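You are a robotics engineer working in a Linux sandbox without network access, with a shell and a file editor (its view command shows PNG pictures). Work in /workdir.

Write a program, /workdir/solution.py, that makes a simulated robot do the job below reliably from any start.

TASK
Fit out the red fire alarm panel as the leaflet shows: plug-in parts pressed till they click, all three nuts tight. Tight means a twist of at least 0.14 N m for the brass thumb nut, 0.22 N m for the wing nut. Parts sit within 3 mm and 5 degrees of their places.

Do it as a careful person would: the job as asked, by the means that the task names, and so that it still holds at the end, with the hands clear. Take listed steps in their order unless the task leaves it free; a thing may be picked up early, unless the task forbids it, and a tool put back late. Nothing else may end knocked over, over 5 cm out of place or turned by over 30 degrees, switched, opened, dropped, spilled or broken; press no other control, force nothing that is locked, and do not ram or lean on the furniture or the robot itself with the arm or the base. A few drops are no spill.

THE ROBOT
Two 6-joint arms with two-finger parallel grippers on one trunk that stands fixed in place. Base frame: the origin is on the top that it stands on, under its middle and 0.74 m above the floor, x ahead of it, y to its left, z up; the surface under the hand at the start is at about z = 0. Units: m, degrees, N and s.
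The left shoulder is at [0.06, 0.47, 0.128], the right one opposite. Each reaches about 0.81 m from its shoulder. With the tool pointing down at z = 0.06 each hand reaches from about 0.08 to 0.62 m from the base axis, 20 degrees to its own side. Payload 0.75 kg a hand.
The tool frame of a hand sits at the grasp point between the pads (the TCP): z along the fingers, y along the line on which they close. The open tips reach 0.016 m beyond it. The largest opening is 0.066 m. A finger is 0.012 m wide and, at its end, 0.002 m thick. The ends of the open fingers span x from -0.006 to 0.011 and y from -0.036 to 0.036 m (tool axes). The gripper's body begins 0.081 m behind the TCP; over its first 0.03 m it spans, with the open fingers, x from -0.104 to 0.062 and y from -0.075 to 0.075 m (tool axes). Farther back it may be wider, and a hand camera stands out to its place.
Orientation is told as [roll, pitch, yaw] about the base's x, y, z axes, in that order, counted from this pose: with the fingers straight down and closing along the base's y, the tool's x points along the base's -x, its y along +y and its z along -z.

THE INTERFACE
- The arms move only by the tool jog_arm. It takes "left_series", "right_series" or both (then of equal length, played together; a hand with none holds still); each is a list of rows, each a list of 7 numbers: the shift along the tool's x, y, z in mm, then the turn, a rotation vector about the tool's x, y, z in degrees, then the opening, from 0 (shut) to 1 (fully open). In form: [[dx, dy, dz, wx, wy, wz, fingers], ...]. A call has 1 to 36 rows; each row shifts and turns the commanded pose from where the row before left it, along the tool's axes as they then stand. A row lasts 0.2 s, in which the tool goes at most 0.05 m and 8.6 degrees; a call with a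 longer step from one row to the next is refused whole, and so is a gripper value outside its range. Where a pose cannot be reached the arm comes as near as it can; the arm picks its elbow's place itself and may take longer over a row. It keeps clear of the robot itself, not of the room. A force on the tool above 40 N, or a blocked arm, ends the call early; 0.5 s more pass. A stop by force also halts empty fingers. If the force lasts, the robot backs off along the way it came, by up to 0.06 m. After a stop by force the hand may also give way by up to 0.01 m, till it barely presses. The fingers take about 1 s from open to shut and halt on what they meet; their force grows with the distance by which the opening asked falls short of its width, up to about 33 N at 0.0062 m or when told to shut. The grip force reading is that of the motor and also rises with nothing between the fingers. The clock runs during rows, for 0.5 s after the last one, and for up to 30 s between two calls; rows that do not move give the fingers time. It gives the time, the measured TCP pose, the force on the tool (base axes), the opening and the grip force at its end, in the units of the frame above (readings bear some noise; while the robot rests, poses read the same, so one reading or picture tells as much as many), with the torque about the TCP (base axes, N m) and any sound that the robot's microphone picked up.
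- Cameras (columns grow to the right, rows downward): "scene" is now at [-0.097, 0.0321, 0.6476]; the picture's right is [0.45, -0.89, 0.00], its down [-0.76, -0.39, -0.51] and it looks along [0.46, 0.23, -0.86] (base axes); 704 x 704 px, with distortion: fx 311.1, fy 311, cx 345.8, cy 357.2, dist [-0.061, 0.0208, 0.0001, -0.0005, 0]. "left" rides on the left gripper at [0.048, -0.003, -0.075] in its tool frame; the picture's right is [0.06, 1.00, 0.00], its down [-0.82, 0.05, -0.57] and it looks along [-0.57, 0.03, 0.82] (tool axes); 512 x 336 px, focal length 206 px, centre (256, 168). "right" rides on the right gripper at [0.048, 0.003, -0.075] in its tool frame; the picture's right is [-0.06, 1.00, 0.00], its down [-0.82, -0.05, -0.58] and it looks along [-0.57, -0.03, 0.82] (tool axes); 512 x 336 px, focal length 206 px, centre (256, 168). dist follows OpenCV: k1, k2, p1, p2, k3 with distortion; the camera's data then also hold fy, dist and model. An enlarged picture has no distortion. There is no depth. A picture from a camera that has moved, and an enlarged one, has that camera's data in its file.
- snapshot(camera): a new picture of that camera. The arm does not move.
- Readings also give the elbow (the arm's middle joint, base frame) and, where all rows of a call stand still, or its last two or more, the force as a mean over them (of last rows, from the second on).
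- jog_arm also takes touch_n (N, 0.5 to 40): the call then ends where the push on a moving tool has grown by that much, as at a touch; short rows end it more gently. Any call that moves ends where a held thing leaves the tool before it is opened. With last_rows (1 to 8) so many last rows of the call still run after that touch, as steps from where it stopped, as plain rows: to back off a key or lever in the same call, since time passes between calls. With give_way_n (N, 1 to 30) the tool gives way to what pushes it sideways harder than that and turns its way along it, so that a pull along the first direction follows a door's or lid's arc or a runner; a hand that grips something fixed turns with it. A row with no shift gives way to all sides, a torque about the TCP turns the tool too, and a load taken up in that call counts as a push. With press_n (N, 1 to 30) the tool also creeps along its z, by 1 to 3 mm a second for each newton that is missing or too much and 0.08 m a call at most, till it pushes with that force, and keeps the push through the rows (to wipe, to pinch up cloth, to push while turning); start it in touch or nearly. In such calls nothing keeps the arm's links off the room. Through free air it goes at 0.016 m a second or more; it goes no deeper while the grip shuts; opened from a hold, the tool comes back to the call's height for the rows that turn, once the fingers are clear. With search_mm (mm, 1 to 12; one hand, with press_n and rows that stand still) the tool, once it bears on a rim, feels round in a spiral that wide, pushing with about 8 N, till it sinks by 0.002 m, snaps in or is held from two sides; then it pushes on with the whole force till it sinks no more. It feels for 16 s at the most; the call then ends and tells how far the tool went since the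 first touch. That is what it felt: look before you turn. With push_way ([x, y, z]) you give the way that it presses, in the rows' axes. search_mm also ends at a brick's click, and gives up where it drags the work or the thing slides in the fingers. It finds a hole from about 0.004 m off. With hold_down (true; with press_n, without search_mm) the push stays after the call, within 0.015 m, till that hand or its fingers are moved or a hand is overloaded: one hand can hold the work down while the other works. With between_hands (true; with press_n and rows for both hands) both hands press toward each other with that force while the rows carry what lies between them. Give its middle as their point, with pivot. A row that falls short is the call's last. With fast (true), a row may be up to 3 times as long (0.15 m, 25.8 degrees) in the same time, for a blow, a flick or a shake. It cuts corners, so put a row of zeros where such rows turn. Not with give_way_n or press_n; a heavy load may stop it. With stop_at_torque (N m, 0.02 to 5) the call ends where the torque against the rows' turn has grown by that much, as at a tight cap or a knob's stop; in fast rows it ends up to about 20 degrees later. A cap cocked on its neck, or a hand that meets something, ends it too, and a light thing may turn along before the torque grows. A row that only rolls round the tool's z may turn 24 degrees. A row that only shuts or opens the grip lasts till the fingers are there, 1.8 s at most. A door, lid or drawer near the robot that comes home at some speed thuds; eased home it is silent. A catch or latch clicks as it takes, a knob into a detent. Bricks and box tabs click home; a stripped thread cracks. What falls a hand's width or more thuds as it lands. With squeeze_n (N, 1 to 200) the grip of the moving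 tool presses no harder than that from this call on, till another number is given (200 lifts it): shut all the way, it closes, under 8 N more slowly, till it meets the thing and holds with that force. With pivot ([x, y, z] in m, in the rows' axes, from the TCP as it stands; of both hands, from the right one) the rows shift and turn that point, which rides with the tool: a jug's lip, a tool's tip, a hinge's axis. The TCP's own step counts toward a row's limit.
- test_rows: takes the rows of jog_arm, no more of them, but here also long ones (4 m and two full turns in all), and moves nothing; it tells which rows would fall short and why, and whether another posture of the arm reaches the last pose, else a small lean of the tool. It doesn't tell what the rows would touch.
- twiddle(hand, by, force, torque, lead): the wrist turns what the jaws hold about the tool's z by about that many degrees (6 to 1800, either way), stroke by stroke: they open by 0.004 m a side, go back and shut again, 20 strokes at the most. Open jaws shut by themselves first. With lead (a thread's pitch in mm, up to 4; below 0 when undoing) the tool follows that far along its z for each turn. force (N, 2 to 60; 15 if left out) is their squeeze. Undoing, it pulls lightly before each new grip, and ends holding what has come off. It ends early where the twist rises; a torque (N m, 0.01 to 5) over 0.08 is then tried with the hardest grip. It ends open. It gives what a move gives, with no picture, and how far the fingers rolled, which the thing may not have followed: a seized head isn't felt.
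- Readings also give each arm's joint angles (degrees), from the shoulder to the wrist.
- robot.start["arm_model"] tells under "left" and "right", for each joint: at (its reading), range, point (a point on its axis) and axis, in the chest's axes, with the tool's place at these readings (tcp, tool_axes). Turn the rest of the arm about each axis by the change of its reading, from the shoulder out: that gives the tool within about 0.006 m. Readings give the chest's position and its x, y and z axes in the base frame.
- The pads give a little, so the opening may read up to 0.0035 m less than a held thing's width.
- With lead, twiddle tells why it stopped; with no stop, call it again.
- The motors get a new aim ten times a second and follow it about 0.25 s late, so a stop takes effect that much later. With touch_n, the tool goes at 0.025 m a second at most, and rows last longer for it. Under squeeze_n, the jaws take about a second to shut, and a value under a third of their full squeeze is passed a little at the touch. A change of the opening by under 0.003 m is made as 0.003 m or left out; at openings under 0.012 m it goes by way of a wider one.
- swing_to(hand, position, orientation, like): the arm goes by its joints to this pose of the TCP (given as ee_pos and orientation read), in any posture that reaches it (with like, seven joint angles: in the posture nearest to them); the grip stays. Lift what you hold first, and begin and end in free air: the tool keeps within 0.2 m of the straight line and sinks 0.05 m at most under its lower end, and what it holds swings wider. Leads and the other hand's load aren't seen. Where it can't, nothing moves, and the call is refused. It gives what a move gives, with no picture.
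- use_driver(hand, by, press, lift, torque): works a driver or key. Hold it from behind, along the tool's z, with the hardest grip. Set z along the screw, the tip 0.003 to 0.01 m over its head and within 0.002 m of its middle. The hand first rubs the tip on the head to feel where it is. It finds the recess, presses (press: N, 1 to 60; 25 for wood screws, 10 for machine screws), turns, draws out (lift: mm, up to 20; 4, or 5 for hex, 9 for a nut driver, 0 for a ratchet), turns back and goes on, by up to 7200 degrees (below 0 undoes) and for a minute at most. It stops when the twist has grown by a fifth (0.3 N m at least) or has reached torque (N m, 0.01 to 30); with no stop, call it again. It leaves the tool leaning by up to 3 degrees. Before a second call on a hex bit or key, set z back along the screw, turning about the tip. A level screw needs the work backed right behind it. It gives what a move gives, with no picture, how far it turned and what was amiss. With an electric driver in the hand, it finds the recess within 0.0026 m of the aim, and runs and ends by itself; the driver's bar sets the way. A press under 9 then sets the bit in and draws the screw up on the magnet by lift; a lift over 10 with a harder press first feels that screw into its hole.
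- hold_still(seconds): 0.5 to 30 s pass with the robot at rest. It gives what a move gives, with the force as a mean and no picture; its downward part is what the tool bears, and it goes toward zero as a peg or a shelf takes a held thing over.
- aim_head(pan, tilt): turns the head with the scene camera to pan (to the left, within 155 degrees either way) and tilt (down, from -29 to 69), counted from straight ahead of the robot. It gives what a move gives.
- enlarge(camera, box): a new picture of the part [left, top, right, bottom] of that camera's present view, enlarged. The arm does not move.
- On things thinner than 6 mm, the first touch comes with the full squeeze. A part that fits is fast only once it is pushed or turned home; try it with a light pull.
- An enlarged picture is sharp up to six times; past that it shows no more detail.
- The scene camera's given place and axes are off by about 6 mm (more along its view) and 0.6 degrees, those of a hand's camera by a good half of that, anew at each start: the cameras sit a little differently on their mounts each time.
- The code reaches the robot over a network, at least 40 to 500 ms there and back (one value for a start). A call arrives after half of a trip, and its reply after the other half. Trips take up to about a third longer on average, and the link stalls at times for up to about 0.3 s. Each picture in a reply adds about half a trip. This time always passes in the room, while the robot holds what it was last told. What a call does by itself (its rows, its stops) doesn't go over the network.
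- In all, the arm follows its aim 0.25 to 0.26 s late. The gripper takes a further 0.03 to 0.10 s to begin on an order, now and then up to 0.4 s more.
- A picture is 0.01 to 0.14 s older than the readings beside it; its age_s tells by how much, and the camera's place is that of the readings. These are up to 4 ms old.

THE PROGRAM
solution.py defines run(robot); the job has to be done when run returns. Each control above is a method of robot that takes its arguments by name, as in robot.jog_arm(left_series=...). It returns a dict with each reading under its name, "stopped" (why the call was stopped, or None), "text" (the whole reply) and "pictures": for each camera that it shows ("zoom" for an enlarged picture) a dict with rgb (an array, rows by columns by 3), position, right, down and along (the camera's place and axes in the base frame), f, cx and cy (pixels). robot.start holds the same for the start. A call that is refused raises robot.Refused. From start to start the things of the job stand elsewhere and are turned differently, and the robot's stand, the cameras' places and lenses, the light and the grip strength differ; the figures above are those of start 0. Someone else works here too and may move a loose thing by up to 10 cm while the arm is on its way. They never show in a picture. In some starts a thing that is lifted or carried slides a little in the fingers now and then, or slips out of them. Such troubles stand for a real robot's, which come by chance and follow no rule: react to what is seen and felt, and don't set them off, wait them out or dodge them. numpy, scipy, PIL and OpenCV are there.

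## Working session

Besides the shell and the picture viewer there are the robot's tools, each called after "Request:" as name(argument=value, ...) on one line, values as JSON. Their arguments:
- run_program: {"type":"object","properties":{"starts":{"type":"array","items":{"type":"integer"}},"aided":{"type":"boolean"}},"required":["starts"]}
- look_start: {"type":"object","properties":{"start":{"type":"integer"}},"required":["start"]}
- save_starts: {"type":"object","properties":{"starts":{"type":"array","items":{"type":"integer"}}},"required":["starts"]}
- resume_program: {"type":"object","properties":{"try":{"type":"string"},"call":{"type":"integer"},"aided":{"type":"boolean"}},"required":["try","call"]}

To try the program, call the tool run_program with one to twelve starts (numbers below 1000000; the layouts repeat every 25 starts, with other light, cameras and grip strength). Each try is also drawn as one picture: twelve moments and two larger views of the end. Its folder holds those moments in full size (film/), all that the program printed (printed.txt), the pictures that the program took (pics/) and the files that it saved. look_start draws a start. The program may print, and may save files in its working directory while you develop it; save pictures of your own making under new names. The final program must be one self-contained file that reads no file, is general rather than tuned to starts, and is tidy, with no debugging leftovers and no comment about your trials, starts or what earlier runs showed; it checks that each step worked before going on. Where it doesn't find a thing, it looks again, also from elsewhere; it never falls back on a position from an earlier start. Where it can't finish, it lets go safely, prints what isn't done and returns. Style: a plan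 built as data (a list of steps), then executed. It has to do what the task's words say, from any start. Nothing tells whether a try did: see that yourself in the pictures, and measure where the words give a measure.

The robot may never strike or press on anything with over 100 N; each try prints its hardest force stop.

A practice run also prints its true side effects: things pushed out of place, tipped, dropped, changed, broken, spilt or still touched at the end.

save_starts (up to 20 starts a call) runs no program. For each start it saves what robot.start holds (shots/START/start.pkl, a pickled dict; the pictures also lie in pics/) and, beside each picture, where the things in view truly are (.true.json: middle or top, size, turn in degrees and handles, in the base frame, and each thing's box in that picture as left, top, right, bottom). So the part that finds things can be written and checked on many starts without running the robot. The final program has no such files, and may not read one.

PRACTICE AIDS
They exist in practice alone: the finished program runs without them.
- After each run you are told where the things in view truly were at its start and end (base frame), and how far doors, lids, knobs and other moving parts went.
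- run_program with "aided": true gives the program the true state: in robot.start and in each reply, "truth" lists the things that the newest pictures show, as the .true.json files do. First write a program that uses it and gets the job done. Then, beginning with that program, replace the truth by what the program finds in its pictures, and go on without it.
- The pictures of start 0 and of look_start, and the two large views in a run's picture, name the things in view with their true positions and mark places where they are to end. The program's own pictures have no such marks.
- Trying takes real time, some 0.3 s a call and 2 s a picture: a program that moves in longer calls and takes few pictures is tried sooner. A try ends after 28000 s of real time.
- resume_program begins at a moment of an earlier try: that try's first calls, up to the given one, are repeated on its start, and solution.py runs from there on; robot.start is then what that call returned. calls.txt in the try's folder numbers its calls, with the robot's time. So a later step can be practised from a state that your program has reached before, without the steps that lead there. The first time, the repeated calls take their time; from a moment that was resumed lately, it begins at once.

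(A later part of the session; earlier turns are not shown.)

```bash
cd /workdir && cat src/f_arm.py src/g_calibration.py src/h_clearance.py
```

```text
# ---------------------------------------------------------------------------
# The arms: soft joints with friction, whose readings are corrected by a calibration.
# ---------------------------------------------------------------------------

FULL_OPENING = 0.066
FRICTION = np.array([0.12, 0.88, 0.35, 0.12, 0.2, 0.13]) * DEG    # a moving joint trails its aim by this
GIVE = np.array([0.4, 0.42, 0.27, 0.7, 0.8, 3.5]) * DEG           # and by this for each N m of load
LEAST_TURN = np.array([0.02, 0.04, 0.03, 0.05, 0.05, 0.12]) * DEG
COST_OF_TURNING_BACK = np.array([0.3, 8, 1.5, 0.5, 0.5, 0.1])
ROW_LIMITS = np.array([0.0495, 8.5 * DEG])
MOST_ROWS = 36


class Trouble(Exception):
    """A step that did not work out."""


def zoom_box(pixel, half_height, width, height):
    """The part of a picture round a pixel, of the picture's own shape."""
    half = np.array([width / height, 1]) * np.clip(half_height, height / 12, height / 2)
    middle = np.clip(pixel, half, np.array([width, height]) - half)
    return [float(v) for v in (*(middle - half), *(middle + half))]


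class Arm:
    ERRORS = np.r_[[5 * MM] * 3, [0.4 * DEG] * 2, [1 * DEG] * 3, [3 * DEG] * 3, [3.5 * MM] * 3, [0.35 * DEG] * 3]

    def __init__(self, robot, side):
        start = robot.start
        self.robot, self.side = robot, side
        self.given_shoulder = pose(np.add(start["chest position"], start["arm_model"][side]["point"][1]))
        self.lens = start["pictures"][side]
        self.bias, self.strain, self.pressure, self.burden, self.sounds = np.zeros(6), 0.0, 0.0, 0.0, []
        self.take(start)
        self.given_mount = inverse(self.read) @ camera_pose(self.lens)
        self.set_errors(np.zeros(len(self.ERRORS)))
        self.aim, self.aim_known, self.jaws = self.read, False, self.opening

    def set_errors(self, errors):
        """Shift and lean of the shoulder, zeros of the joints, shift and turn of the camera's mount."""
        self.errors = errors
        self.shoulder = nudged(self.given_shoulder, np.r_[errors[:5], 0])
        self.zeros = errors[5:11]
        self.mount = nudged(self.given_mount, errors[11:])

    def camera(self, reading):
        return tool_pose(self.shoulder, reading + self.zeros) @ self.mount

    def error_rates(self, reading, point):
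        """The step that each error gives to a thing at this point which is fixed to the camera."""
        q = reading + self.zeros
        tool = tool_pose(self.shoulder, q)
        joints = joint_rates(self.shoulder, q)
        joints[:3] += np.cross(joints[3:].T, point - tool[:3, 3]).T
        mount = lever(point - (tool @ self.mount)[:3, 3]) @ np.kron(np.eye(2), tool[:3, :3])
        return np.c_[lever(point - self.shoulder[:3, 3])[:, :5], joints, mount]

    @property
    def joints(self):
        return self.reading + self.zeros

    @property
    def twist(self):
        """The torque with which the wrist turns the tool about its own z."""
        return -float(self.torque @ self.read[:3, 2])

    @property
    def tool(self):
        return tool_pose(self.shoulder, self.joints)

    def take(self, reply):
        axes = Rotation.from_euler("xyz", reply[self.side + "_orientation"], degrees=True).as_matrix() @ TOOL_DOWN
        self.set_read(pose(reply[self.side + "_ee_pos"], axes))
        self.opening = reply[self.side + "_opening"]
        self.force = np.array(reply.get(self.side + "_mean force", reply[self.side + "_force"]))
        self.torque = np.array(reply[self.side + "_ft_torque"])
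        self.sounds += [str(value) for key, value in reply.items() if "sound" in key]
        self.reply, self.lens_to_read = reply, None

    def set_read(self, T):
        self.read, self.reading = T, joint_angles(self.given_shoulder, T)

    def sag(self, q):
        """How far above a joint its aim lies when friction plays no part."""
        forearm = math.sin(q[1] + q[2])
        own = np.array([0, -0.75 * forearm - 1.2 * math.sin(q[1] + 0.2), -0.36 * forearm, 0, 0, 0]) * DEG
        return own + self.bias + (GIVE * joint_rates(self.shoulder, q)[2] * self.burden if self.burden else 0)

    def slack(self):
        return joint_angles(self.given_shoulder, self.aim) - self.reading - self.sag(self.reading) - self.strain

    def guess_aim(self):
        """After a call that moved the commanded pose by itself, works that pose out from the force."""
        rates = joint_rates(self.given_shoulder, self.reading)
        at_wrist = rates[:3] + np.cross(rates[3:].T, -WRIST_TO_TOOL * self.read[:3, 2]).T
        loads = np.r_[(at_wrist.T @ (self.force + self.burden * UP))[:3], (rates[3:].T @ self.torque)[3:]]
        self.aim = tool_pose(self.given_shoulder, self.reading + self.sag(self.reading) - GIVE * loads)
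        self.aim_known, self.strain, self.pressure = False, 0.0, 0.0

    def swing(self, q):
        """Goes to these joints through free air, after which the commanded pose is known exactly."""
        self.bias = self.bias * self.aim_known
        aim = tool_pose(self.given_shoulder, q - self.zeros + self.sag(q))
        angles = Rotation.from_matrix(aim[:3, :3] @ TOOL_DOWN).as_euler("xyz", degrees=True)
        like = np.insert(q * ((-1, 1, 1, -1, 1, -1) if self.side == "left" else 1) / DEG, 2, 0)
        try:
            self.take(self.robot.swing_to(hand=self.side, position=aim[:3, 3].tolist(), orientation=angles.tolist(),
                                          like=like.tolist()))
        except self.robot.Refused as refusal:
            raise Trouble(f"the {self.side} arm cannot swing: {refusal}") from None
        self.aim, self.aim_known, self.strain, self.pressure = aim, True, 0.0, 0.0
        if self.reply["stopped"]:
            self.guess_aim()

    def send(self, rows, **options):
        self.take(self.robot.jog_arm(**{self.side + "_series": rows}, **options))
        if self.reply["stopped"] or any("out of reach" in key for key in self.reply):
            self.guess_aim()
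            return False
        return True

    def row(self, step=(0,) * 6):
        return [*map(float, step), float(np.clip(self.jaws / FULL_OPENING, 0, 1))]

    def holds(self, width):
        return max(width - 5, 1.5) < self.opening / MM < width + 3

    def heard_click(self):
        return any(word in sound for sound in self.sounds for word in ("click", "snap"))

    def grip(self, jaws, **options):
        self.jaws = jaws
        self.send([self.row()] * 2, **options)

    def follow(self, path, push=None, learn=True, rest=1, loose=False, **options):
        """Takes the joints through a list of angles, one to a row, making up for friction and sag.

        push lists a force for each row which the tool is to exert there; loose leaves no pull on the joints.
        Tells whether all rows ran."""
        start, slack = self.reading, self.slack()
        here, aim, rows, travel = start, self.aim, [], np.zeros(6)
        for i, q in enumerate(path):
            step = q - self.zeros - here
            step = step * (np.abs(step) > LEAST_TURN)
            here, travel = here + step, np.where(step * travel < 0, 0, travel) + step
            slack = np.where(step != 0, np.sign(step) * FRICTION, slack) * (not loose)
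            strain = 0 if push is None else GIVE * (joint_rates(self.shoulder, q)[:3].T @ push[i])
            change = difference(tool_pose(self.given_shoulder, here + self.sag(here) + slack + strain), aim)
            count = max(1, math.ceil(max(np.linalg.norm(change.reshape(2, 3), axis=1) / ROW_LIMITS)))
            for _ in range(count):
                local = (change.reshape(2, 3) @ aim[:3, :3]) / count
                rows.append(self.row([*local[0] / MM, *local[1] / DEG]))
                aim = aim @ pose(local[0], rotation(local[1]))
        rows += [self.row()] * rest
        if not all(self.send(rows[i:i + MOST_ROWS], **options) for i in range(0, len(rows), MOST_ROWS)):
            return False
        self.aim, self.strain, self.pressure = aim, strain, 0.0 if push is None else -push[-1][2]
        if learn and push is None:
            slid = (np.abs(travel) > 0.7 * DEG) | ((self.reading - start) * np.sign(travel) > 0.1 * DEG)
            found = self.slack()
            excess = np.where(slid, found - slack, found - np.clip(found, -FRICTION, FRICTION))
            self.bias = np.clip(self.bias + (0.6 if norm(change[:3]) < 6 * MM else 0.3) * excess, -DEG, DEG)
        return True

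    def relax(self):
        """Takes the strain off the joints, so that the tool stays where it is when it lets go."""
        self.follow([self.joints], learn=False, loose=True)

    def roll(self, angle, stride=23 * DEG, **options):
        """Turns the last joint alone; tells whether it went all the way."""
        count = min(math.ceil(abs(angle) / stride), MOST_ROWS)
        done = self.send([self.row((0, 0, 0, 0, 0, angle / count / DEG))] * count, **options)
        self.aim = self.aim @ turn(z=angle) if done else self.read
        return done

    def steer(self, goal, point=None):
        """The joints for a small move; those with much friction turn back only where the others can't do it."""
        tool, slack = self.tool, self.slack()
        frame = lever(np.zeros(3) if point is None else point - tool[:3, 3])
        frame = frame / np.array([0.2 * MM, 0.2 * MM, 0.7 * MM, 0.35 * DEG, 0.35 * DEG, 0.25 * DEG])[:, None]
        rates, miss = frame @ joint_rates(self.shoulder, self.joints), frame @ difference(goal, tool)
        choices = []
        for free in itertools.product((1,), (0, 1), (0, 1), (0, 1), (0, 1), (1,)):
            step = np.linalg.lstsq(rates * free, miss, rcond=1e-6)[0] * free
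            choices.append((norm(rates @ step - miss) ** 2 + COST_OF_TURNING_BACK @ (step * slack < 0), step))
        return self.joints + min(choices, key=lambda c: c[0])[1]

    def is_at(self, goal, within, point=None):
        """Whether the tool, or a point that rides with it, is so near sideways; in height and turn it may be farther."""
        miss = lever(np.zeros(3) if point is None else point - self.tool[:3, 3]) @ difference(goal, self.tool)
        return norm(miss[:2]) < within and abs(miss[2]) < 2 * within and norm(miss[3:]) < within * 1.6 * DEG / MM

    def go(self, path, **options):
        if not self.follow(path, **options):
            raise Trouble(f"the {self.side} arm was stopped: {self.reply['stopped']}")

    def settle(self, goal, within, point=None, tries=5, learn=True):
        for _ in range(tries):
            if self.is_at(goal, within, point):
                return True
            self.go([self.steer(goal, point)], rest=0, learn=learn)
        return self.is_at(goal, within, point)

    def lower(self, goal, hold, within, point=lambda: None, stride=2.5 * MM):
        """Sinks to a pose by steps that correct the miss sideways; waits at the height hold till that is small."""
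        waits = stalls = 0
        while (left := self.tool[2, 3] - goal[2, 3]) > 0.7 * MM and stalls < 3:
            lined_up = waits > 5 or left < hold - 1.5 * MM or self.is_at(shift(z=left) @ goal, within, point())
            height = max(left - stride, 0 if lined_up else min(hold, left))
            self.go([self.steer(shift(z=height) @ goal, point())], rest=0, learn=left > hold - 1.5 * MM)
            waits += height > left - 0.7 * MM
            stalls += height <= left - 0.7 * MM < self.tool[2, 3] - goal[2, 3] - 0.4 * MM

    def line(self, goal, start=None, stride=0.025):
        """The joints along a straight move of the tool that slows at its end."""
        start = self.tool if start is None else start
        step = difference(goal, start)
        length, left = max(norm(step[:3]), norm(step[3:]) * 0.2, 1e-6), [0.0]
        while left[-1] + min(stride, 2.5 * MM + 1.5 * left[-1]) < length:
            left.append(left[-1] + min(stride, 2.5 * MM + 1.5 * left[-1]))
        path = joint_angles(self.shoulder, np.array([nudged(start, step * (1 - d / length)) for d in left[::-1]]))
        if np.isnan(path).any():
            raise Trouble(f"out of the {self.side} arm's reach")
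        return list(path)

    def slide(self, goal, stride=0.025, learn=True):
        self.go(self.line(goal, stride=stride), learn=learn)

    def press(self, force, depth=0.0):
        """Bears down with a force, and with that of an aim so much lower; gives how far the tool sank."""
        start = self.tool
        forces = np.linspace(self.pressure, force, 2 + int(abs(force - self.pressure) / 6))[1:]
        self.go([joint_angles(self.shoulder, shift(z=-depth) @ start)] * len(forces), push=-np.outer(forces, UP), rest=2)
        return start[2, 3] - self.tool[2, 3]

    def sweep(self, goal, start=None):
        """The joints along a move in which they all turn evenly."""
        start = self.joints if start is None else start
        probes = [tool_pose(self.shoulder, start + t * (goal - start)) for t in np.linspace(0, 1, 7)]
        steps = np.array([difference(a, b) for a, b in zip(probes[1:], probes)]).reshape(-1, 2, 3)
        count = max(1, math.ceil(6 * (np.linalg.norm(steps, axis=2) / ROW_LIMITS).max() / 0.93))
        return [start + (goal - start) * (i + 1) / count for i in range(count)]

    def look(self, point=None, radius=None, screens=()):
        """A picture from the hand's camera: the whole view, or so far round a point."""
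        if point is None:
            picture = self.robot.snapshot(camera=self.side)["pictures"][self.side]
        else:
            wide = View(self.lens, self.camera(self.reading))
            box = zoom_box(wide.pixels(point), wide.f * radius / wide.depth(point), wide.width, wide.height)
            picture = self.robot.enlarge(camera=self.side, box=box)["pictures"]["zoom"]
        lens = camera_pose(picture)
        if self.lens_to_read is None:
            self.lens_to_read = inverse(lens) @ self.read
        self.set_read(lens @ self.lens_to_read)
        fingers = finger_screen(round(self.opening / MM))
        view = View(picture, self.camera(self.reading), [(fingers, self.tool), *screens])
        view.reading = self.reading
        return view


# ---------------------------------------------------------------------------
# The head's camera, and the calibration of all three cameras on the case.
# ---------------------------------------------------------------------------

class Head:
    ERRORS = np.r_[[5 * MM, 5 * MM, 8 * MM], [0.6 * DEG] * 3]

    def __init__(self, robot):
        self.robot = robot
        self.errors = np.zeros(6)
        self.lens, self.facing = robot.start["pictures"]["scene"], None

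    def set_errors(self, errors):
        self.errors = errors

    def camera(self, reading):
        return reading @ nudged(np.eye(4), self.errors)

    def error_rates(self, reading, point):
        return lever(point - self.camera(reading)[:3, 3]) @ np.kron(np.eye(2), reading[:3, :3])

    def face(self, pan, tilt=52):
        if self.facing != (pan, tilt):
            self.robot.aim_head(pan=pan, tilt=tilt)
            self.lens, self.facing = self.robot.snapshot(camera="scene")["pictures"]["scene"], (pan, tilt)

    def look(self, point, radius):
        """An enlarged picture of what lies so far round a point."""
        wide = View(self.lens, self.camera(camera_pose(self.lens)))
        flat = (wide.pixels(point) - wide.centre) / wide.f
        k1, k2 = (*self.lens.get("dist", ()), 0, 0)[:2]
        pixel = wide.centre + wide.f * flat * (1 + k1 * (flat @ flat) + k2 * (flat @ flat) ** 2)
        box = zoom_box(pixel, wide.f * radius / wide.depth(point), wide.width, wide.height)
        picture = self.robot.enlarge(camera="scene", box=box)["pictures"]["zoom"]
        view = View(picture, self.camera(camera_pose(picture)))
        view.reading = camera_pose(picture)
        return view

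    def survey(self):
        """Pictures that cover the bench."""
        views = []
        for pan, columns in ((45, (0.66, 0.38)), (5, (0.12, -0.12)), (-30, (-0.38,))):
            self.face(pan)
            views += [self.look(np.array([x, y, 0]), 0.22) for y in columns for x in (0.16, 0.48)]
        return views


class Calibration:
    """Finds the errors of the cameras' given poses, and the place of the case, from fits of case and fingers."""

    SLOP = np.r_[[0.15 * MM] * 3, [0.04 * DEG] * 3]

    def __init__(self, eyes, case):
        self.eyes, self.case, self.sightings = eyes, case, []
        ends = np.cumsum([3] + [len(eye.ERRORS) for eye in eyes])
        self.columns = {eye: slice(a, b) for eye, a, b in zip(eyes, ends, ends[1:])}
        self.prior = 1 / np.concatenate([[0.05, 0.05, 0.1]] + [eye.ERRORS for eye in eyes]) ** 2
        self.covariance = np.diag(1 / self.prior)

    def rates(self, eye, reading, point, of_fingers=False):
        J = np.zeros((6, len(self.prior)))
        J[:, self.columns[eye]] = eye.error_rates(reading, point)
        if of_fingers:
            J[:, :self.columns[eye].stop - 6] = 0
        else:
            J[(0, 1, 5), (0, 1, 2)] = -1
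        return J

    def spread(self, eye, reading, point):
        """How far off the case may seem to be from a posture, as a covariance."""
        J = self.rates(eye, reading, point)
        return J @ self.covariance @ J.T

    def add(self, eye, view, fit, of_fingers=False):
        axes = np.kron(np.eye(2), view.T[:3, :3])
        noise = 9 * np.linalg.inv(fit.stiffness + doubt(0.1, 1.0)) + np.diag(self.SLOP ** 2)
        self.sightings.append((eye, view.reading, inverse(view.T) @ fit.T, axes.T @ np.linalg.inv(noise) @ axes, of_fingers))

    def solve(self):
        for _ in range(4):
            errors = np.concatenate([np.zeros(3)] + [eye.errors for eye in self.eyes])
            normal, pull = np.diag(self.prior), -self.prior * errors
            for eye, reading, seen, weight, of_fingers in self.sightings:
                camera = eye.camera(reading)
                axes = np.kron(np.eye(2), camera[:3, :3])
                miss = difference(camera @ seen, camera @ inverse(eye.mount) if of_fingers else self.case)
                weight = axes @ weight @ axes.T
                weight = weight / math.sqrt(1 + miss @ weight @ miss / 20)
                J = self.rates(eye, reading, (camera @ seen)[:3, 3], of_fingers)
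                normal, pull = normal + J.T @ weight @ J, pull - J.T @ weight @ miss
            self.covariance = np.linalg.inv(normal)
            step = self.covariance @ pull
            self.case = nudged(self.case, np.r_[step[:2], 0, 0, 0, step[2]])
            for eye in self.eyes:
                eye.set_errors(eye.errors + step[self.columns[eye]])

    def sight_case(self, eye, view, shape):
        """Fits the case in a view, looking as widely as the errors still allow, and learns from it."""
        view.T = eye.camera(view.reading)
        spread = self.spread(eye, view.reading, self.case[:3, 3]) + np.diag(np.r_[[MM] * 3, [0.3 * DEG] * 3] ** 2)
        sizes = 3 * np.sqrt(np.diag(spread))
        turns = np.linspace(-sizes[5], sizes[5], 1 + 2 * min(6, int(sizes[5] / (1.5 * DEG))))
        starts = search(view, shape, [self.case @ turn(z=a) for a in turns], min(max(sizes[:2]), 0.06), grain=2 * MM)
        fits = [refine([view], shape, T, np.linalg.inv(9 * spread), spreads=(4, 2.5, 1.5, 0.9), guess=self.case)
                for _, T in starts[:2 if sizes[0] > 8 * MM else 1]]
        fit = max(fits, key=lambda f: f.score, default=Fit(self.case))
        if fit.score > 0.42 and fit.count > 120:
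            self.add(eye, view, fit)
            self.solve()
        return fit

    def sight_fingers(self, arm, views, openings):
        """Fits the fingers in views at several openings, which gives the camera's place on the hand."""
        shapes = [Shape(finger_solids(opening / MM), 1.0) for opening in openings]
        for view in views:
            view.T, view.reading, view.screens = arm.camera(arm.reading), arm.reading, []
        stiffness = doubt(4 * MM, 0.3 * DEG, arm.tool)
        starts = [arm.tool @ shift(*d) for d in itertools.product((-4 * MM, 0, 4 * MM), repeat=3) if sum(map(bool, d)) < 2]
        fit = max((refine(views, shapes, T, stiffness, spreads=(9, 5, 2.5, 1.2), guess=arm.tool) for T in starts),
                  key=lambda f: f.score)
        if fit.score > 0.4:
            self.add(arm, views[0], fit, of_fingers=True)
            self.solve()
        return fit

    def best_postures(self, arm, postures, count):
        """Picks those that tell most about the arm's errors."""
        covariance, chosen, here = self.covariance.copy(), [], arm.joints
        noise = np.r_[[0.3 * MM] * 3, [0.15 * DEG] * 3]
        rates = [self.rates(arm, q - arm.zeros, self.case[:3, 3]) / noise[:, None]
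                 * (0.25 / norm(arm.camera(q - arm.zeros)[:3, 3] - self.case[:3, 3])) ** 1.5 for q in postures]
        for _ in range(count):
            gains = [np.linalg.slogdet(np.eye(6) + J @ covariance @ J.T)[1] - 0.3 * np.abs(q - here).max()
                     for q, J in zip(postures, rates)]
            best = int(np.argmax(gains))
            J, here = rates.pop(best), postures.pop(best)
            covariance -= covariance @ J.T @ np.linalg.solve(np.eye(6) + J @ covariance @ J.T, J @ covariance)
            chosen.append(here)
        return chosen


# ---------------------------------------------------------------------------
# Clearance. A block is a row of numbers: middle, half size, and a 3 x 3 matrix of axes.
# ---------------------------------------------------------------------------

FAR_ENOUGH = 12 * MM
PAD_MIDDLE, TIP = 4.3 * MM, 16 * MM


def blocks(T, boxes):
    """Boxes carried by one or many poses."""
    T = T[..., None, :, :]
    middles = (T[..., :3, :3] @ boxes[..., :3, None])[..., 0] + T[..., :3, 3]
    return np.concatenate([middles, np.broadcast_to(boxes[..., 3:], middles.shape),
                           np.broadcast_to(T[..., :3, :3].reshape(*T.shape[:-2], 9), (*middles.shape[:-1], 9))], -1)


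@functools.lru_cache(maxsize=None)
def hand_boxes(narrow, wide):
    """The room that the hand needs while its fingers move between two openings, given in millimetres."""
    rows = [(-40, 40, -80, 80, -78, -115), (28, 70, -18, 18, -64, -104), (-120, -36, -28, 28, -100, -169),
            (-45, 45, -50, 50, -112, -245)]
    for side in (-1, 1):
        for near, far in itertools.pairwise((0, 3, 8, 15, 25, 37, 50)):
            rows.append((-0.6 - 0.346 * far, 9.6 + 0.198 * far, side * (narrow / 2 + 0.095 * near),
                         side * (wide / 2 + 1.9 + 0.44 * far), 16 - near, 16 - far))
        rows.append((-26, 33, side * (narrow / 2 + 4), side * (wide / 2 + 32), -34, -81))
    return spans(rows)


def extents(group):
    return (np.abs(group[..., 6:].reshape(*group.shape[:-1], 3, 3)) @ group[..., 3:6, None])[..., 0]


def gaps(a, b):
    """The distance between the blocks of each pair, or somewhat less; below nothing where they overlap."""
    axes = a[:, 6:].reshape(-1, 3, 3).transpose(0, 2, 1)
    R, t = axes @ b[:, 6:].reshape(-1, 3, 3), axes @ (b[:, :3] - a[:, :3])[..., None]
    size, ha, hb = np.abs(R), a[:, 3:6, None], b[:, None, 3:6]
    i, j = [1, 2, 0], [2, 0, 1]
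    of_a = np.abs(t) - ha - (size * hb).sum(2, keepdims=True)
    of_b = np.abs((t * R).sum(1, keepdims=True)) - hb - (size * ha).sum(1, keepdims=True)
    of_both = (np.abs(t[:, j] * R[:, i] - t[:, i] * R[:, j]) - ha[:, i] * size[:, j] - ha[:, j] * size[:, i]
               - hb[..., i] * size[..., j] - hb[..., j] * size[..., i])
    of_both = np.where(size < 0.999, of_both / np.sqrt(np.maximum(1 - R ** 2, 1e-3)), -1.0)
    return np.maximum.reduce([g.max((1, 2)) for g in (of_a, of_b, of_both)])


def clearance(moving, fixed):
    """For each set of moving blocks, the least distance from the fixed ones, counted up to FAR_ENOUGH."""
    least = np.full(len(moving), FAR_ENOUGH)
    reach, size = extents(moving) + FAR_ENOUGH, extents(fixed)
    low, high = moving[..., :3] - reach, moving[..., :3] + reach
    for block, below, above in zip(fixed, fixed[:, :3] - size, fixed[:, :3] + size):
        if len(moving) and (low.min((0, 1)) < above).all() and (high.max((0, 1)) > below).all():
            which, piece = np.nonzero(((low < above) & (high > below)).all(2))
            np.minimum.at(least, which, gaps(moving[which, piece], np.broadcast_to(block, (len(which), len(block)))))
    return least


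def corners_of(group):
    signs = np.array(list(itertools.product((-1, 1), repeat=3)))
    return group[:, None, :3] + (signs * group[:, None, 3:6]) @ group[:, 6:].reshape(-1, 3, 3).transpose(0, 2, 1)
```

```bash
cd /workdir && cat src/i_survey.py
```

```text
# ---------------------------------------------------------------------------
# Finding things: pictures are laid onto a map of the bench, on which colour and edges tell where to look closer.
# ---------------------------------------------------------------------------

SUPPORTS, FACING_ROBOT = (MAT, REST, CASE, BOARD), (LEAFLET, NEIGHBOUR)
WORKPLACE_HALF_WIDTH = 0.57
ROBOT_BLOCKS = blocks(np.eye(4), spans([span(5, 0, 100, 100, 0, 15), span(-20, 0, 100, 66, 0, 250)]
                                       + [span(60, y, *size) for y in (-470, 470)
                                          for size in ((204, 130, 0, 12), (130, 204, 0, 12), (124, 124, 0, 100))]))


class Thing:
    """One thing on the bench. T is its pose, or None while that is not known."""

    def __init__(self, kind):
        self.kind, self.T = kind, None
        self.way_up_known, self.examined, self.fitted = False, False, False
        self.holder, self.grasp, self.width = None, None, 0
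        self.last_seen, self.misses = None, []

    def doubt(self):
        """It was not seen where it should be: it is looked at once more if it had been examined, else sought."""
        if not self.examined:
            self.misses.append(self.middle)
            self.last_seen, self.T = self.middle, None
        self.examined = False

    @property
    def middle(self):
        return apply(self.T, self.kind.middle)

    @property
    def body(self):
        return self.kind.shape, self.T

    @property
    def blocks(self):
        return blocks(self.T, self.kind.hull)


def placed(things):
    return [thing for thing in things if thing.T is not None and not thing.holder]


def bodies_near(things, point, reach=0.07):
    return [t.body for t in placed(things) if norm(t.middle - point) < reach + norm(t.kind.size) / 2]


def ground_at(things, point):
    """The height of what a loose part at this spot would lie on."""
    levels = [0.0]
    for thing in placed(things):
        if thing.kind in SUPPORTS and (np.abs(apply(inverse(thing.T), point)[:2]) < thing.kind.hull[0, 3:5]).all():
            levels.append(thing.T[2, 3] + 2 * thing.kind.hull[0, 5])
    return max(levels)


class Survey:
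    CELL, LEVEL, CORNER, CELLS = 1.5 * MM, 0.01, np.array([-0.02, -0.64]), (489, 999)
    GOOD, SURE = 0.33, 0.52

    def __init__(self, views, things):
        self.views, self.things = views, things
        self.points = self.point(np.moveaxis(np.indices(self.CELLS, np.float32), 0, -1))
        self.source, margin = np.full(self.CELLS, -1, np.int8), np.zeros(self.CELLS, np.float32)
        tones = np.zeros((*self.CELLS, 3), np.float32)
        for i, view in enumerate(views):
            pixels = view.pixels(self.points)
            inside = np.minimum(pixels, np.array([view.width, view.height]) - 1 - pixels).min(2)
            better = (inside > margin) & (view.depth(self.points) > 0.03)
            tones[better], margin[better], self.source[better] = view.sample(view.tones, pixels)[better], inside[better], i
        self.seen = cv2.erode((self.source >= 0).astype(np.uint8), np.ones((5, 5))) > 0
        self.edges = edge_maps(tones, 0.012 + views[0].grain)
        bare = self.seen & ~self.covered(placed(things)) & (np.abs(self.points[..., 0] - 0.3) < 0.25)
        self.bench = np.median(tones[bare if bare.any() else self.seen], axis=0)
        self.tints = self.tint(tones)

    def point(self, cells):
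        flat = self.CORNER.astype(np.float32) + np.float32(self.CELL) * cells
        return np.concatenate([flat, np.full_like(flat[..., :1], self.LEVEL)], -1)

    def tint(self, tones):
        return (tones - self.bench) @ np.array([[1 / 3, 1, 0], [1 / 3, -1, 1], [1 / 3, 0, -1]], np.float32)

    def paint(self, outlines, filled):
        """The cells onto which the cameras see these sets of points."""
        result = np.zeros(self.CELLS, bool)
        for i, view in enumerate(self.views):
            mask, eye = np.zeros(self.CELLS, np.uint8), view.T[:3, 3]
            for points in outlines:
                flat = eye + (points - eye) * ((eye[2] - self.LEVEL) / np.maximum(eye[2] - points[:, 2:], 0.05))
                cells = np.rint((flat[:, :2] - self.CORNER) / self.CELL).astype(np.int32)
                if filled:
                    cv2.fillConvexPoly(mask, cv2.convexHull(cells[:, ::-1]), 1)
                else:
                    mask[tuple(cells[((cells >= 0) & (cells < self.CELLS)).all(1)].T)] = 1
            result |= (self.source == i) & (mask if filled else cv2.dilate(mask, np.ones((4, 4)))).astype(bool)
        return result

    def covered(self, things):
        return self.paint(corners_of(np.vstack([ROBOT_BLOCKS, *(thing.blocks for thing in things)])), True)

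    def enclosure(self, free):
        """How far each cell is ringed, at the distance of a small part's outline, by edges."""
        sides = []
        for k, edges in enumerate(self.edges):
            way = np.array([math.cos(k * math.pi / 8), math.sin(k * math.pi / 8)])

            def stroke(start, end):
                ends = (tuple(int(round(v)) for v in 11 + at) for at in (start, end))
                return cv2.line(np.zeros((23, 23), np.uint8), *ends, 1)

            along = stroke(3 * way[::-1] * (1, -1), 3 * way[::-1] * (-1, 1))[8:15, 8:15].astype(np.float32)
            edges = cv2.filter2D(edges * free, -1, along / along.sum())
            sides.append([cv2.dilate(edges, stroke(4 * sign * way, 10.5 * sign * way), borderValue=0) for sign in (-1, 1)])
        rings = [(sum(four) - np.maximum.reduce(four)) / 3 for four in (sides[k] + sides[k + 4] for k in range(4))]
        return cv2.GaussianBlur(np.maximum.reduce(rings), (0, 0), 2)

    def oddness(self, free):
        """How much each cell differs from the bench, or from the flat thing, that lies beneath it."""
        zones, result = np.zeros(self.CELLS, np.int8), np.zeros(self.CELLS, np.float32)
        for i, thing in enumerate((t for t in placed(self.things) if t.kind in SUPPORTS), 1):
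            zones[self.paint(corners_of(thing.blocks[:1]), True)] = i
        for i in np.unique(zones[free]):
            plain = zone = free & (zones == i)
            for limit in (0.3, 0.12, 0.12):
                share = cv2.blur(plain.astype(np.float32), (45, 45))[..., None] + 1e-4
                change = np.linalg.norm(self.tints - cv2.blur(self.tints * plain[..., None], (45, 45)) / share, axis=2)
                plain = zone & (change < limit)
            result[zone] = (change ** 4 / (change ** 4 + 0.11 ** 4))[zone]
        return result

    @staticmethod
    def likeness(kind, tints):
        leeway = np.array([kind.tint[3], *[0.06 + 0.17 * norm(kind.tint[1:3])] * 2], np.float32)
        return np.exp(-0.5 * (((tints - kind.tint[:3].astype(np.float32)) / leeway) ** 2).sum(-1))

    def cue(self, kind, free):
        """For each cell, how likely a thing of this kind is there, and for a flat one how it would be turned."""
        alike, texture = self.likeness(kind, self.tints), np.maximum.reduce(self.edges)
        if kind.size.max() < CARD.size.max():
            unlined = ~self.paint([apply(t.T, t.kind.shape.points) for t in placed(self.things) if t.kind in SUPPORTS], False)
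            odd = np.abs(cv2.GaussianBlur(alike * self.oddness(free & unlined), (0, 0), 6))
            return np.sqrt(odd) * (self.enclosure(free & unlined) + 0.01) * free, None
        if kind in (SUPPLY, DISPLAY, BATTERY, CARD):
            marks = np.sqrt(alike) * texture if kind in (SUPPLY, DISPLAY) else alike
            return cv2.GaussianBlur(marks * free, (0, 0), kind.size.max() / 5 / self.CELL) * free, None
        marks = np.where(free, texture if kind is LEAFLET else np.sqrt(alike), 0.3 * (kind is REST))
        coarse = cv2.resize(marks, None, fx=1 / 3, fy=1 / 3, interpolation=cv2.INTER_AREA)
        half = kind.size[:2] * (1, 2.8 if kind is LEAFLET else 1) / 2
        reach = int(norm(half + 0.02) / self.CELL / 3)
        grid = np.moveaxis(np.indices((2 * reach + 1,) * 2) - reach, 0, -1) * 3 * self.CELL
        yaws, matches = (np.arange(-98, -81, 4) if kind in FACING_ROBOT else np.arange(0, 180, 4)) * DEG, []
        for yaw in yaws:
            beyond = (np.abs(grid @ turn(z=yaw)[:2, :2]) - half).max(2)
            template = (beyond < 0) - 1.0 * ((beyond > 0) & (beyond < 0.02))
            matches.append(cv2.filter2D(coarse, -1, template.astype(np.float32), borderType=cv2.BORDER_CONSTANT))
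        return tuple(cv2.resize(m, self.CELLS[::-1], interpolation=cv2.INTER_NEAREST)
                     for m in (np.max(matches, 0), yaws[np.argmax(matches, 0)]))

    def best_views(self, point):
        return sorted(self.views, key=lambda v: -np.min([p := v.pixels(point), (v.width, v.height) - p]))

    def settle(self, kind, T, others):
        """Fits a thing from a rough pose; its score counts edges and colour."""
        radius = norm(kind.size) / 2
        views = self.best_views(apply(T, kind.middle))[:1 if radius < 0.1 else 2]
        tips = 4 * DEG if kind is BOARD or radius < 0.045 else 0.4 * DEG
        stiffness = doubt((0.01, 0.01, 6 * MM if kind is BOARD else 1.5 * MM), (tips, tips, 0.2))
        fit = refine(views, kind.shape, T, stiffness, others, (4, 2.2, 1.3) if radius < 0.06 else (9, 5, 2.5, 1.3))
        spots = apply(fit.T, kind.middle + kind.size * np.random.default_rng(0).uniform(-0.45, 0.45, (150, 3)))
        pixels = views[0].pixels(spots)
        pixels = pixels[views[0].inside(pixels)]
        pixels = pixels[views[0].cast(pixels, [(kind.shape, fit.T), *others])[1] == 0]
        alike = self.likeness(kind, self.tint(views[0].sample(views[0].tones, pixels))) if len(pixels) > 20 else [0]
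        fit.score *= min(1.0, float(np.percentile(alike, 75)) / 0.5) ** 0.5
        return fit

    def locate(self, kind, spot, view, rests, yaw=None):
        """The best fit of a thing near a spot of the map, lying in any of these ways."""
        others = [] if kind is CASE else bodies_near(self.things, spot)
        radius, poses = norm(kind.size) / 2, []
        for rest in rests:
            ground = 8 * MM if kind is BOARD else 0 if yaw is not None else ground_at(self.things, spot)
            height = apply(kind.resting(rest, 0, 0, ground), kind.middle)[2]
            x, y, _ = view.on_level(view.pixels(spot), min(height, 0.015) if kind in SUPPORTS else height)
            whole = 360 / max(kind.turns if abs(rest[2, 2]) > 0.9 else 1, 2 if kind.marked or kind in FACING_ROBOT else 1)
            if yaw is None:
                yaws = np.arange(0, whole, 15 if radius < 0.03 else 10) * DEG
            else:
                yaws = yaw + np.add.outer(np.arange(0, whole, 180), (-3, 0, 3)).ravel() * DEG
            poses += [kind.resting(turn(z=a) @ rest, x, y, ground) for a in yaws]
        reach = min(12 * MM + 0.3 * radius, 0.03)
        starts = search(view, kind.shape, poses, reach, others, max(0.9 * MM, radius / 40), keep=4 if yaw is None else 2)
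        starts = [T for score, T in starts if score > 0.8 * starts[0][0]]
        if kind is BOARD:
            starts = [T @ turn(y=a * DEG) for T in starts[:1] for a in (0, 7, -7)] + starts[1:]
        return max((self.settle(kind, T, others) for T in starts), key=lambda f: f.score, default=Fit(None))

    def confirm(self, thing):
        """Checks that a thing is still about where it was; forgets its place if it is not."""
        kind, view, T, thing.T = thing.kind, self.best_views(thing.middle)[0], thing.T, None
        others = [] if kind in SUPPORTS else bodies_near(self.things, T[:3, 3])
        starts = search(view, kind.shape, [T], 5 * MM + 0.06 * kind.size.max(), others, 1.2 * MM, keep=1)
        fit = self.settle(kind, starts[0][1], others) if starts else Fit(None)
        if fit.score > self.GOOD:
            thing.T = fit.T

    def spots(self, kind, anywhere):
        """Where to look for a thing of this kind, the likeliest first: (point, view, yaw)."""
        beneath = () if kind in SUPPORTS else SUPPORTS if anywhere else (MAT, REST)
        free = self.seen & ~self.covered([t for t in placed(self.things) if t.kind not in beneath])
        for centre in [t for t in placed(self.things) if t.kind in (CASE, LEAFLET) and kind is not NEIGHBOUR][-1:]:
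            free &= np.abs(self.points[..., 1] - centre.T[1, 3]) < WORKPLACE_HALF_WIDTH
        cue, yaws = self.cue(kind, free)
        apart = int(np.clip(0.3 * kind.size.max(), 0.012, 0.035) / self.CELL)
        if yaws is None:
            cue = cue * (cue == cv2.dilate(cue, np.ones((apart, apart))))
        while cue.max() > 0:
            cell = np.unravel_index(cue.argmax(), cue.shape)
            cv2.circle(cue, (int(cell[1]), int(cell[0])), apart, 0, -1)
            yield self.points[cell].astype(float), self.views[self.source[cell]], None if yaws is None else yaws[cell]

    def find(self, thing, least_score, anywhere=False):
        """Looks for a thing where and how it mostly lies, or else in every way."""
        kind, best = thing.kind, Fit(None, least_score)
        enough = 0.44 if kind in (*SUPPORTS, NEIGHBOUR) else self.SURE
        rests = kind.rests if anywhere or kind in (THUMB_NUT, WING_NUT) else kind.rests[:1]
        for spot, view, yaw in itertools.islice(self.spots(kind, anywhere), 9 if anywhere else 5):
            fit = self.locate(kind, spot, view, rests, yaw)
            if fit.score > best.score:
                middle = apply(fit.T, kind.middle)
                fit.score -= 0.08 * sum(norm(p - middle) < 0.014 for p in thing.misses)
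                taken = any(norm(t.middle - middle) < 0.012 for t in placed(self.things) if t.kind not in SUPPORTS)
                best = fit if fit.score > best.score and not taken else best
            if best.T is not None and best.score > enough:
                break
        thing.T, thing.way_up_known, thing.examined = best.T, not kind.marked, False
```

```bash
cd /workdir && cat src/j_planning.py
```

```text
# ---------------------------------------------------------------------------
# Planning: which hand takes a thing how, and where it is set down for a new grasp if one will not do.
# ---------------------------------------------------------------------------

ROOM_BLOCKS = blocks(np.eye(4), spans([(-500, 1000, -1500, 1500, -100, 0), (735, 1000, -1500, 1500, 0, 1000),
                                       span(-30, 0, 140, 100, 60, 700)]))
EASY_LOW, EASY_HIGH = np.array([[-170, -100, 29, -125, 15, -168], [170, 68.5, 148, 125, 120, 168]]) * DEG
EASE = np.array([10, 6, 30, 70, 20, 25]) * DEG
UNEASE = np.array([1, 1, 3, 2, 1, 1])
MOST_TILT = 50 * DEG
HOVER = 0.04
SPARE_OPENING = 7
COST_OF_SETTING_DOWN = 3.0


def obstacles(things):
    return np.vstack([ROOM_BLOCKS, ROBOT_BLOCKS, *(thing.blocks for thing in placed(things))])


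def opening_for(width):
    """How far the fingers open, in millimetres, to take or leave something so wide."""
    return min(max(width + SPARE_OPENING, 13), FULL_OPENING / MM)


def tilts(tools):
    return np.arccos(np.clip(-tools[..., 2, 2], -1, 1))


def squared(T):
    """The turn that keeps a thing's lowest face down, and level."""
    axis = np.abs(T[2, :3]).argmax()
    up, across = np.sign(T[2, axis]) * np.eye(3)[axis], np.eye(3)[axis - 2]
    return pose(axes=np.array([across, np.cross(up, across), up]))


def posture_cost(q):
    room = np.nan_to_num(np.minimum(q - EASY_LOW, EASY_HIGH - q), nan=-1)
    return np.where((room > 0).all(-1), np.maximum(1 - room / EASE, 0) ** 2 @ UNEASE, np.inf)


def reach_cost(arm, tools):
    """How ill these poses, and those above them, suit an arm."""
    return sum(posture_cost(joint_angles(arm.shoulder, shift(z=z) @ tools)) for z in (0, HOVER)) + (tilts(tools) / MOST_TILT) ** 2


def crowding_cost(tools, widths, fixed, least=0.5 * MM, rises=(0, 0.015, HOVER)):
    """How near the hand comes to other things on its way down to these poses; what lies beneath it counts less."""
    beneath = (fixed[:, 3:5].min(1) > 0.045) & (fixed[:, 2] + fixed[:, 5] < 0.02)
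    gap, lowest = np.zeros((2, len(tools)))
    for width in np.unique(widths):
        boxes, these = hand_boxes(width, opening_for(width)), widths == width
        gap[these] = np.min([clearance(blocks(shift(z=z) @ tools[these], boxes), fixed[~beneath]) for z in rises], 0)
        lowest[these] = clearance(blocks(tools[these], boxes), fixed[beneath])
    free, gap = (gap > least) & (lowest > least - 0.5 * MM), np.minimum(gap, lowest + 3 * MM)
    return np.where(free, 2.5 * np.maximum(1 - gap / (5 * MM), 0) ** 2 + 0.5 * (1 - gap / FAR_ENOUGH), np.inf)


@functools.lru_cache(maxsize=None)
def grasps_of(kind):
    """The tool's poses in a thing's own frame, the widths gripped there, and the cost of each grasp."""
    rows = []
    for axis, width, spots in kind.grips:
        for spot, angle, flip, depth in itertools.product(spots, range(0, 360, 15), (1, -1)[:2 if kind.turns == 1 or axis == 2 else 1],
                                                          (4, 2.5) if kind is WING_NUT else (2.5, 1, -0.5)):
            y = flip * np.eye(3)[axis]
            z = rotation(y * angle * DEG) @ np.eye(3)[axis - 1]
            tool = pose(np.multiply(spot, MM), np.c_[np.cross(y, z), y, z])
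            tool = tool @ shift(-PAD_MIDDLE, 0, depth * MM - TIP)
            rows.append((tool, width, 0.15 * (4 - depth) + 1.5 * norm(spot[:2]) * MM / kind.size.max()))
    tools, widths, costs = map(np.array, zip(*rows))
    own = blocks(np.eye(4), kind.hull)
    free = np.array([clearance(blocks(tool[None], hand_boxes(w + 1, opening_for(w))), own)[0] > 0 for tool, w in zip(tools, widths)])
    return tools[free], widths[free], costs[free]


def clear_spots(things, kind):
    """Spots where a thing can be set down, within reach of both hands and of each."""
    grid = np.array(list(itertools.product(np.arange(0.08, 0.5, 0.02), np.arange(-0.4, 0.41, 0.02), [0])))
    radius, fixed = norm(kind.size[:2]) / 2 + 4 * MM, obstacles(things)
    grid[:, 2] = [ground_at(things, point) for point in grid]
    probes = np.array([pose(point) for point in grid])
    rim = np.array(circle(0, 0, 2 * radius, 0, 8))
    level = [point[2] < 8 * MM and all(abs(ground_at(things, point + p) - point[2]) < MM for p in rim) for point in grid]
    cost = np.where(level, 0.0, np.inf)
    for weight, spare, low in ((np.inf, 0, 2), (2, 15, 8), (1, 35, 15), (0.5, 80, 45)):
        side = 2 * (radius / MM + spare)
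        cost += np.where(clearance(blocks(probes, spans([span(0, 0, side, side, low, 150)])), fixed) > 0, 0, weight)
    spots = []
    for wish in ((0.17, 0), (0.2, 0), (0.22, 0.15), (0.22, -0.15)):
        best = np.argmin(cost + np.linalg.norm((grid[:, :2] - wish) * (5, 20), axis=1))
        spots += [grid[best]] * bool(np.isfinite(cost[best]))
        cost[np.linalg.norm(grid - grid[best], axis=1) < 0.05] = np.inf
    return spots


class Route:
    """The cheapest chain of grasps that takes a thing from where it is to its seat."""

    def __init__(self, arms, things, thing, seat, tilt_cost, shunned=()):
        self.arms, self.thing, self.kind, self.shunned = arms, thing, thing.kind, shunned
        self.others = [t for t in things if t is not thing]
        self.fixed = obstacles(self.others)
        self.tools, self.widths, self.own_cost = grasps_of(self.kind)
        if thing.holder:
            self.tools = np.vstack([inverse(thing.grasp)[None], self.tools])
            self.widths, self.own_cost = np.r_[thing.width, self.widths], np.r_[0, self.own_cost]
        self.held = np.arange(len(self.tools)) < bool(thing.holder)
        self.least_gaps = np.where(self.held, -1.5 * MM, 0.5 * MM)
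        self.seat, self.stations, self.station_costs = seat, [], np.zeros((0, len(arms), len(self.tools)))
        tilt = tilts(self.tools)
        self.seat_costs = self.site_costs(seat)[0] + tilt_cost * (tilt / (45 * DEG)) ** 2
        if thing.holder:
            self.first_costs = np.full_like(self.seat_costs, np.inf)
            self.first_costs[arms.index(thing.holder), 0] = 0
        else:
            lying = shift(z=max(0, ground_at(self.others, thing.middle) - apply(thing.T, self.kind.corners)[:, 2].min())) @ thing.T
            self.first_costs, variants = self.site_costs(lying, as_found=True)
        self.solve()
        if self.cost > COST_OF_SETTING_DOWN + 1 + self.first_costs.min():
            self.add_stations()
        self.arm, self.width = arms[self.first[0]], self.widths[self.first[1]]
        if not thing.holder:
            self.grasp = inverse(self.kind.likenesses[variants[self.first]] @ self.tools[self.first[1]])

    def site_costs(self, T, as_found=False):
        """The cost of each grasp for each arm at a pose of the thing, and which of its likenesses that is for."""
        tools = (T @ self.kind.likenesses)[:, None] @ self.tools
        costs = np.full((len(self.arms), *tools.shape[:2]), np.inf)
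        upright = tilts(tools) < (MOST_TILT if T[2, 3] < 0.07 else 80 * DEG) + 8 * DEG * self.held
        for cost, arm in zip(costs, self.arms):
            cost[upright] = reach_cost(arm, tools[upright])
            if as_found:
                cost[upright] += 0.15 * np.nan_to_num(np.abs(joint_angles(arm.shoulder, tools[upright]) - arm.joints)).max(1)
            for shunned_arm, tool in self.shunned:
                cost += 2.0 * (shunned_arm is arm) * (np.abs(tools - tool)[..., :3, :] * (1, 1, 1, 10) < 0.35).all((-1, -2))
        usable = np.isfinite(costs).any(0)
        grasp = np.nonzero(usable)[1]
        costs[:, usable] += crowding_cost(tools[usable], self.widths[grasp], self.fixed, self.least_gaps[grasp])
        return costs.min(1) + self.own_cost, costs.argmin(1)

    def add_stations(self):
        """Adds places to set the thing down; those that the route uses are then weighed with the things round them."""
        kind, tables, spots = self.kind, [], clear_spots(self.others, self.kind)
        now = squared(self.thing.T)
        for rest in [UPRIGHT] + [now] * int(now[2, 2] < 0.5) + [ON_FRONT] * int(now[2, 2] < -0.5):
            lying = kind.resting(rest, 0, 0, 0)
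            tools = (lying @ kind.likenesses)[:, None] @ self.tools
            variant, grasp = np.nonzero(tilts(tools) < MOST_TILT + 8 * DEG * self.held)
            low = crowding_cost(tools[variant, grasp], self.widths[grasp], ROOM_BLOCKS[:1], self.least_gaps[grasp], (0,))
            variant, grasp, low = (a[np.isfinite(low)] for a in (variant, grasp, low))
            for spot, yaw in itertools.product(spots, range(0, 360 // (kind.turns if rest is UPRIGHT else 1), 30)):
                place = pose(spot) @ turn(z=yaw * DEG)
                table = np.full(self.seat_costs.shape, np.inf)
                for row, arm in zip(table, self.arms):
                    np.minimum.at(row, grasp, reach_cost(arm, place @ tools[variant, grasp]) + low)
                self.stations.append(place @ lying)
                tables.append(table + self.own_cost)
        self.station_costs, weighed = np.array(tables).reshape(-1, *self.seat_costs.shape), set()
        for _ in range(40):
            unweighed = set(self.solve()) - weighed
            if not unweighed:
                break
            for i in unweighed:
                self.station_costs[i] = self.site_costs(self.stations[i])[0]
            weighed |= unweighed

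    def solve(self):
        """Works back from the seat; gives the numbers of the stations on the best route."""
        holding, levels = self.seat_costs, []
        for _ in range(2 if self.stations else 0):
            onward = (self.station_costs + holding).reshape(len(self.stations), -1)
            via = self.station_costs + (onward.min(1) + COST_OF_SETTING_DOWN)[:, None, None]
            levels.append((np.where(via.min(0) < self.seat_costs, via.argmin(0), -1), onward.argmin(1)))
            holding = np.minimum(self.seat_costs, via.min(0))
        total = self.first_costs + holding
        self.cost, self.first = total.min(), np.unravel_index(total.argmin(), total.shape)
        state, used, self.states = self.first, [], [self.first]
        for choice, onward in reversed(levels):
            if choice[state] < 0:
                break
            used.append(choice[state])
            state = np.unravel_index(onward[used[-1]], total.shape)
            self.states.append(state)
        self.station = self.stations[used[0]] if used else None
        return used

    def next_pose(self):
        """Where the held thing goes next, turned as suits the hand best."""
        T = self.seat if self.station is None else self.station
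        return T @ self.kind.likenesses[self.site_costs(T)[1][self.first]]


class Wrench:
    """The arm that turns a nut on its stud from above, and the first and last angles of its wrist."""

    def __init__(self, arms, others, nut):
        self.nut, self.width = nut, nut.kind.grips[0][1]
        self.grasp = pose((0, 0, 7.5 * MM + TIP), TOOL_DOWN) @ shift(-1.5 * MM if nut.kind is WING_NUT else -0.7 * MM)
        choices, angles = [], np.linspace(EASY_LOW[5], EASY_HIGH[5], 23) * 0.98
        for arm in arms:
            q = joint_angles(arm.shoulder, nut.T @ self.grasp)
            ease = reach_cost(arm, nut.T @ self.grasp @ turn(z=-q[5])) if np.isfinite(q).all() else np.inf
            if np.isfinite(ease):
                tools = np.array([nut.T @ self.grasp @ turn(z=a - q[5]) for a in angles])
                free = np.isfinite(crowding_cost(tools, np.full(len(tools), self.width), obstacles(others), MM, (0,)))
                runs = [[a for a, _ in run] for clear, run in itertools.groupby(zip(angles, free), lambda p: p[1]) if clear]
                choices += [(ease - 0.2 * len(run), arm, run[0], run[-1]) for run in runs if run[-1] - run[0] > 2.2 * math.pi / nut.kind.turns]
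        if not choices:
            raise Trouble(f"the {nut.kind.name} cannot be turned")
        _, self.arm, self.first, self.last = min(choices, key=lambda c: c[0])

    def start(self):
        """The tool's pose at which the next stroke begins."""
        wrist = joint_angles(self.arm.shoulder, self.nut.T @ self.grasp)[5]
        begin = self.first + (wrist - self.first) % (2 * math.pi / self.nut.kind.turns)
        return self.nut.T @ turn(z=wrist - begin) @ self.grasp


def viewpoint(arm, thing, others, near):
    """A pose of the tool, not far from some joints, from which its camera sees a thing's telling faces aslant."""
    tools = []
    for yaw, pitch, slant, away in itertools.product(range(0, 360, 15), (-45, -25, 0, 25), (18, 38), (0.15, 0.2)):
        R = turn(z=yaw * DEG) @ turn(y=pitch * DEG) @ pose(axes=TOOL_DOWN)
        sight = np.array([-math.sin(slant * DEG), 0, math.cos(slant * DEG)])
        tools.append(pose(thing.middle) @ R @ pose(-arm.mount[:3, 3] - (away + thing.kind.size.max() / 3) * sight))
    tools = np.array(tools)
    eyes, q = (tools @ arm.mount)[:, :3, 3], joint_angles(arm.shoulder, tools)
    sights = unit(thing.middle - eyes)
    telling = np.abs(sights @ thing.T[:3, thing.kind.turns:3] if thing.kind.marked and thing.kind.turns < 3 else sights[:, 2:]).min(1)
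    cost = posture_cost(q) + 0.3 * np.nan_to_num(np.abs(q - near)).max(1) + 8 * np.linalg.norm(eyes - thing.middle, axis=1)
    cost += 8 * np.maximum(0.55 - telling, 0) + 3 * np.abs(sights[:, 2] + 0.8)
    roomy = hand_boxes(0, 66) + np.r_[0, 0, 0, [0.01] * 3]
    order = np.argsort(cost)[:min(60, np.isfinite(cost).sum())]
    order = order[clearance(blocks(tools[order], roomy), obstacles([thing, *others])) > 6 * MM][:15]
    if not len(order):
        raise Trouble(f"the {thing.kind.name} cannot be looked at")
    spots = apply(thing.T, thing.kind.middle + 0.35 * thing.kind.size * list(itertools.product((-1, 0, 1), repeat=3)))
    for i in order:
        view = View(arm.lens, tools[i] @ arm.mount)
        cost[i] += 6 * np.mean(view.cast(view.pixels(spots), bodies_near(others, thing.middle))[0] < view.depth(spots))
    return tools[order[cost[order].argmin()]]


def carried_blocks(arm, jaws, load):
    """The room that a hand needs, with what it holds, while its fingers go to an opening."""
    own = blocks(np.eye(4), hand_boxes(*sorted(round(width / MM) for width in (jaws, arm.opening))))
    return own if load is None else np.vstack([own, blocks(load.grasp, load.kind.hull)])


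def moved(own, T):
    return np.c_[apply(T, own[:, :3]), own[:, 3:6], (T[:3, :3] @ own[:, 6:].reshape(-1, 3, 3)).reshape(-1, 9)]


def headroom(arm, T, own, fixed):
    """The least rise over a pose at which the hand has room all round."""
    rises = np.arange(0, 0.125, 0.008)
    tools = np.array([shift(z=z) @ T for z in rises])
    within_reach = np.logical_and.accumulate(np.isfinite(posture_cost(joint_angles(arm.shoulder, tools))) | (rises == 0))
    gap = clearance(np.array([moved(own, tool) for tool in tools[within_reach]]), fixed)
    return rises[np.argmax(np.minimum(gap, 11 * MM) - 0.04 * rises[within_reach])]


def travel_path(arm, goal, own, fixed):
    """Joints that take the hand clear of everything to the goal."""
    roomy = own + np.r_[0, 0, 0, [4 * MM] * 3, [0] * 9]

    def carried(q):
        return moved(roomy, tool_pose(arm.shoulder, q))

    def ways_out(q):
        T, lowest = tool_pose(arm.shoulder, q), corners_of(carried(q))[..., 2].min()
        inward = unit((arm.shoulder[:3, 3] - T[:3, 3]) * (1, 1, 0))
        poses = [pose(back * inward + max(height - lowest, 0.01) * UP) @ T for height in (0.06, 0.1, 0.16) for back in (0, 0.03, 0.08)]
        above = [p for p in joint_angles(arm.shoulder, np.array(poses)) if np.isfinite(posture_cost(p))]
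        above.append(q + np.array([0, -1, 0, 0, 1, 0]) * max(0.12 - lowest, 0.02) / 0.5)
        return [[q], *([q, p] for p in above), *([q, p, np.r_[p[0], -5 * DEG, 100 * DEG, 0, 85 * DEG, p[5]]] for p in above)]

    @functools.lru_cache(maxsize=None)
    def tightness(a, b):
        a, b = np.array(a), np.array(b)
        samples = [a + t * (b - a) for t in np.linspace(0, 1, 2 + int(np.abs((b - a) * (20, 20, 15, 8, 8, 5)).max()))]
        gaps_along = clearance(np.array([carried(q) for q in samples]), fixed)
        return max(0.0, min(gaps_along[0], gaps_along[-1]) - gaps_along.min() - MM)

    def length(stops):
        return sum(0.15 + np.abs((b - a) * (1.5, 3, 2, 1, 1, 1)).max() for a, b in itertools.pairwise(stops))

    best, least = None, 8 * MM
    for stops in sorted((out + back[::-1] for out in ways_out(arm.joints) for back in ways_out(goal)), key=length):
        worst = max(tightness(tuple(a), tuple(b)) for a, b in itertools.pairwise(stops))
        if worst < least:
            best, least = stops, worst
        if least == 0:
            break
    if best is None:
        raise Trouble(f"no clear way for the {arm.side} arm")
    return [q for a, b in itertools.pairwise(best) for q in [*arm.sweep(b, a), b]]
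```

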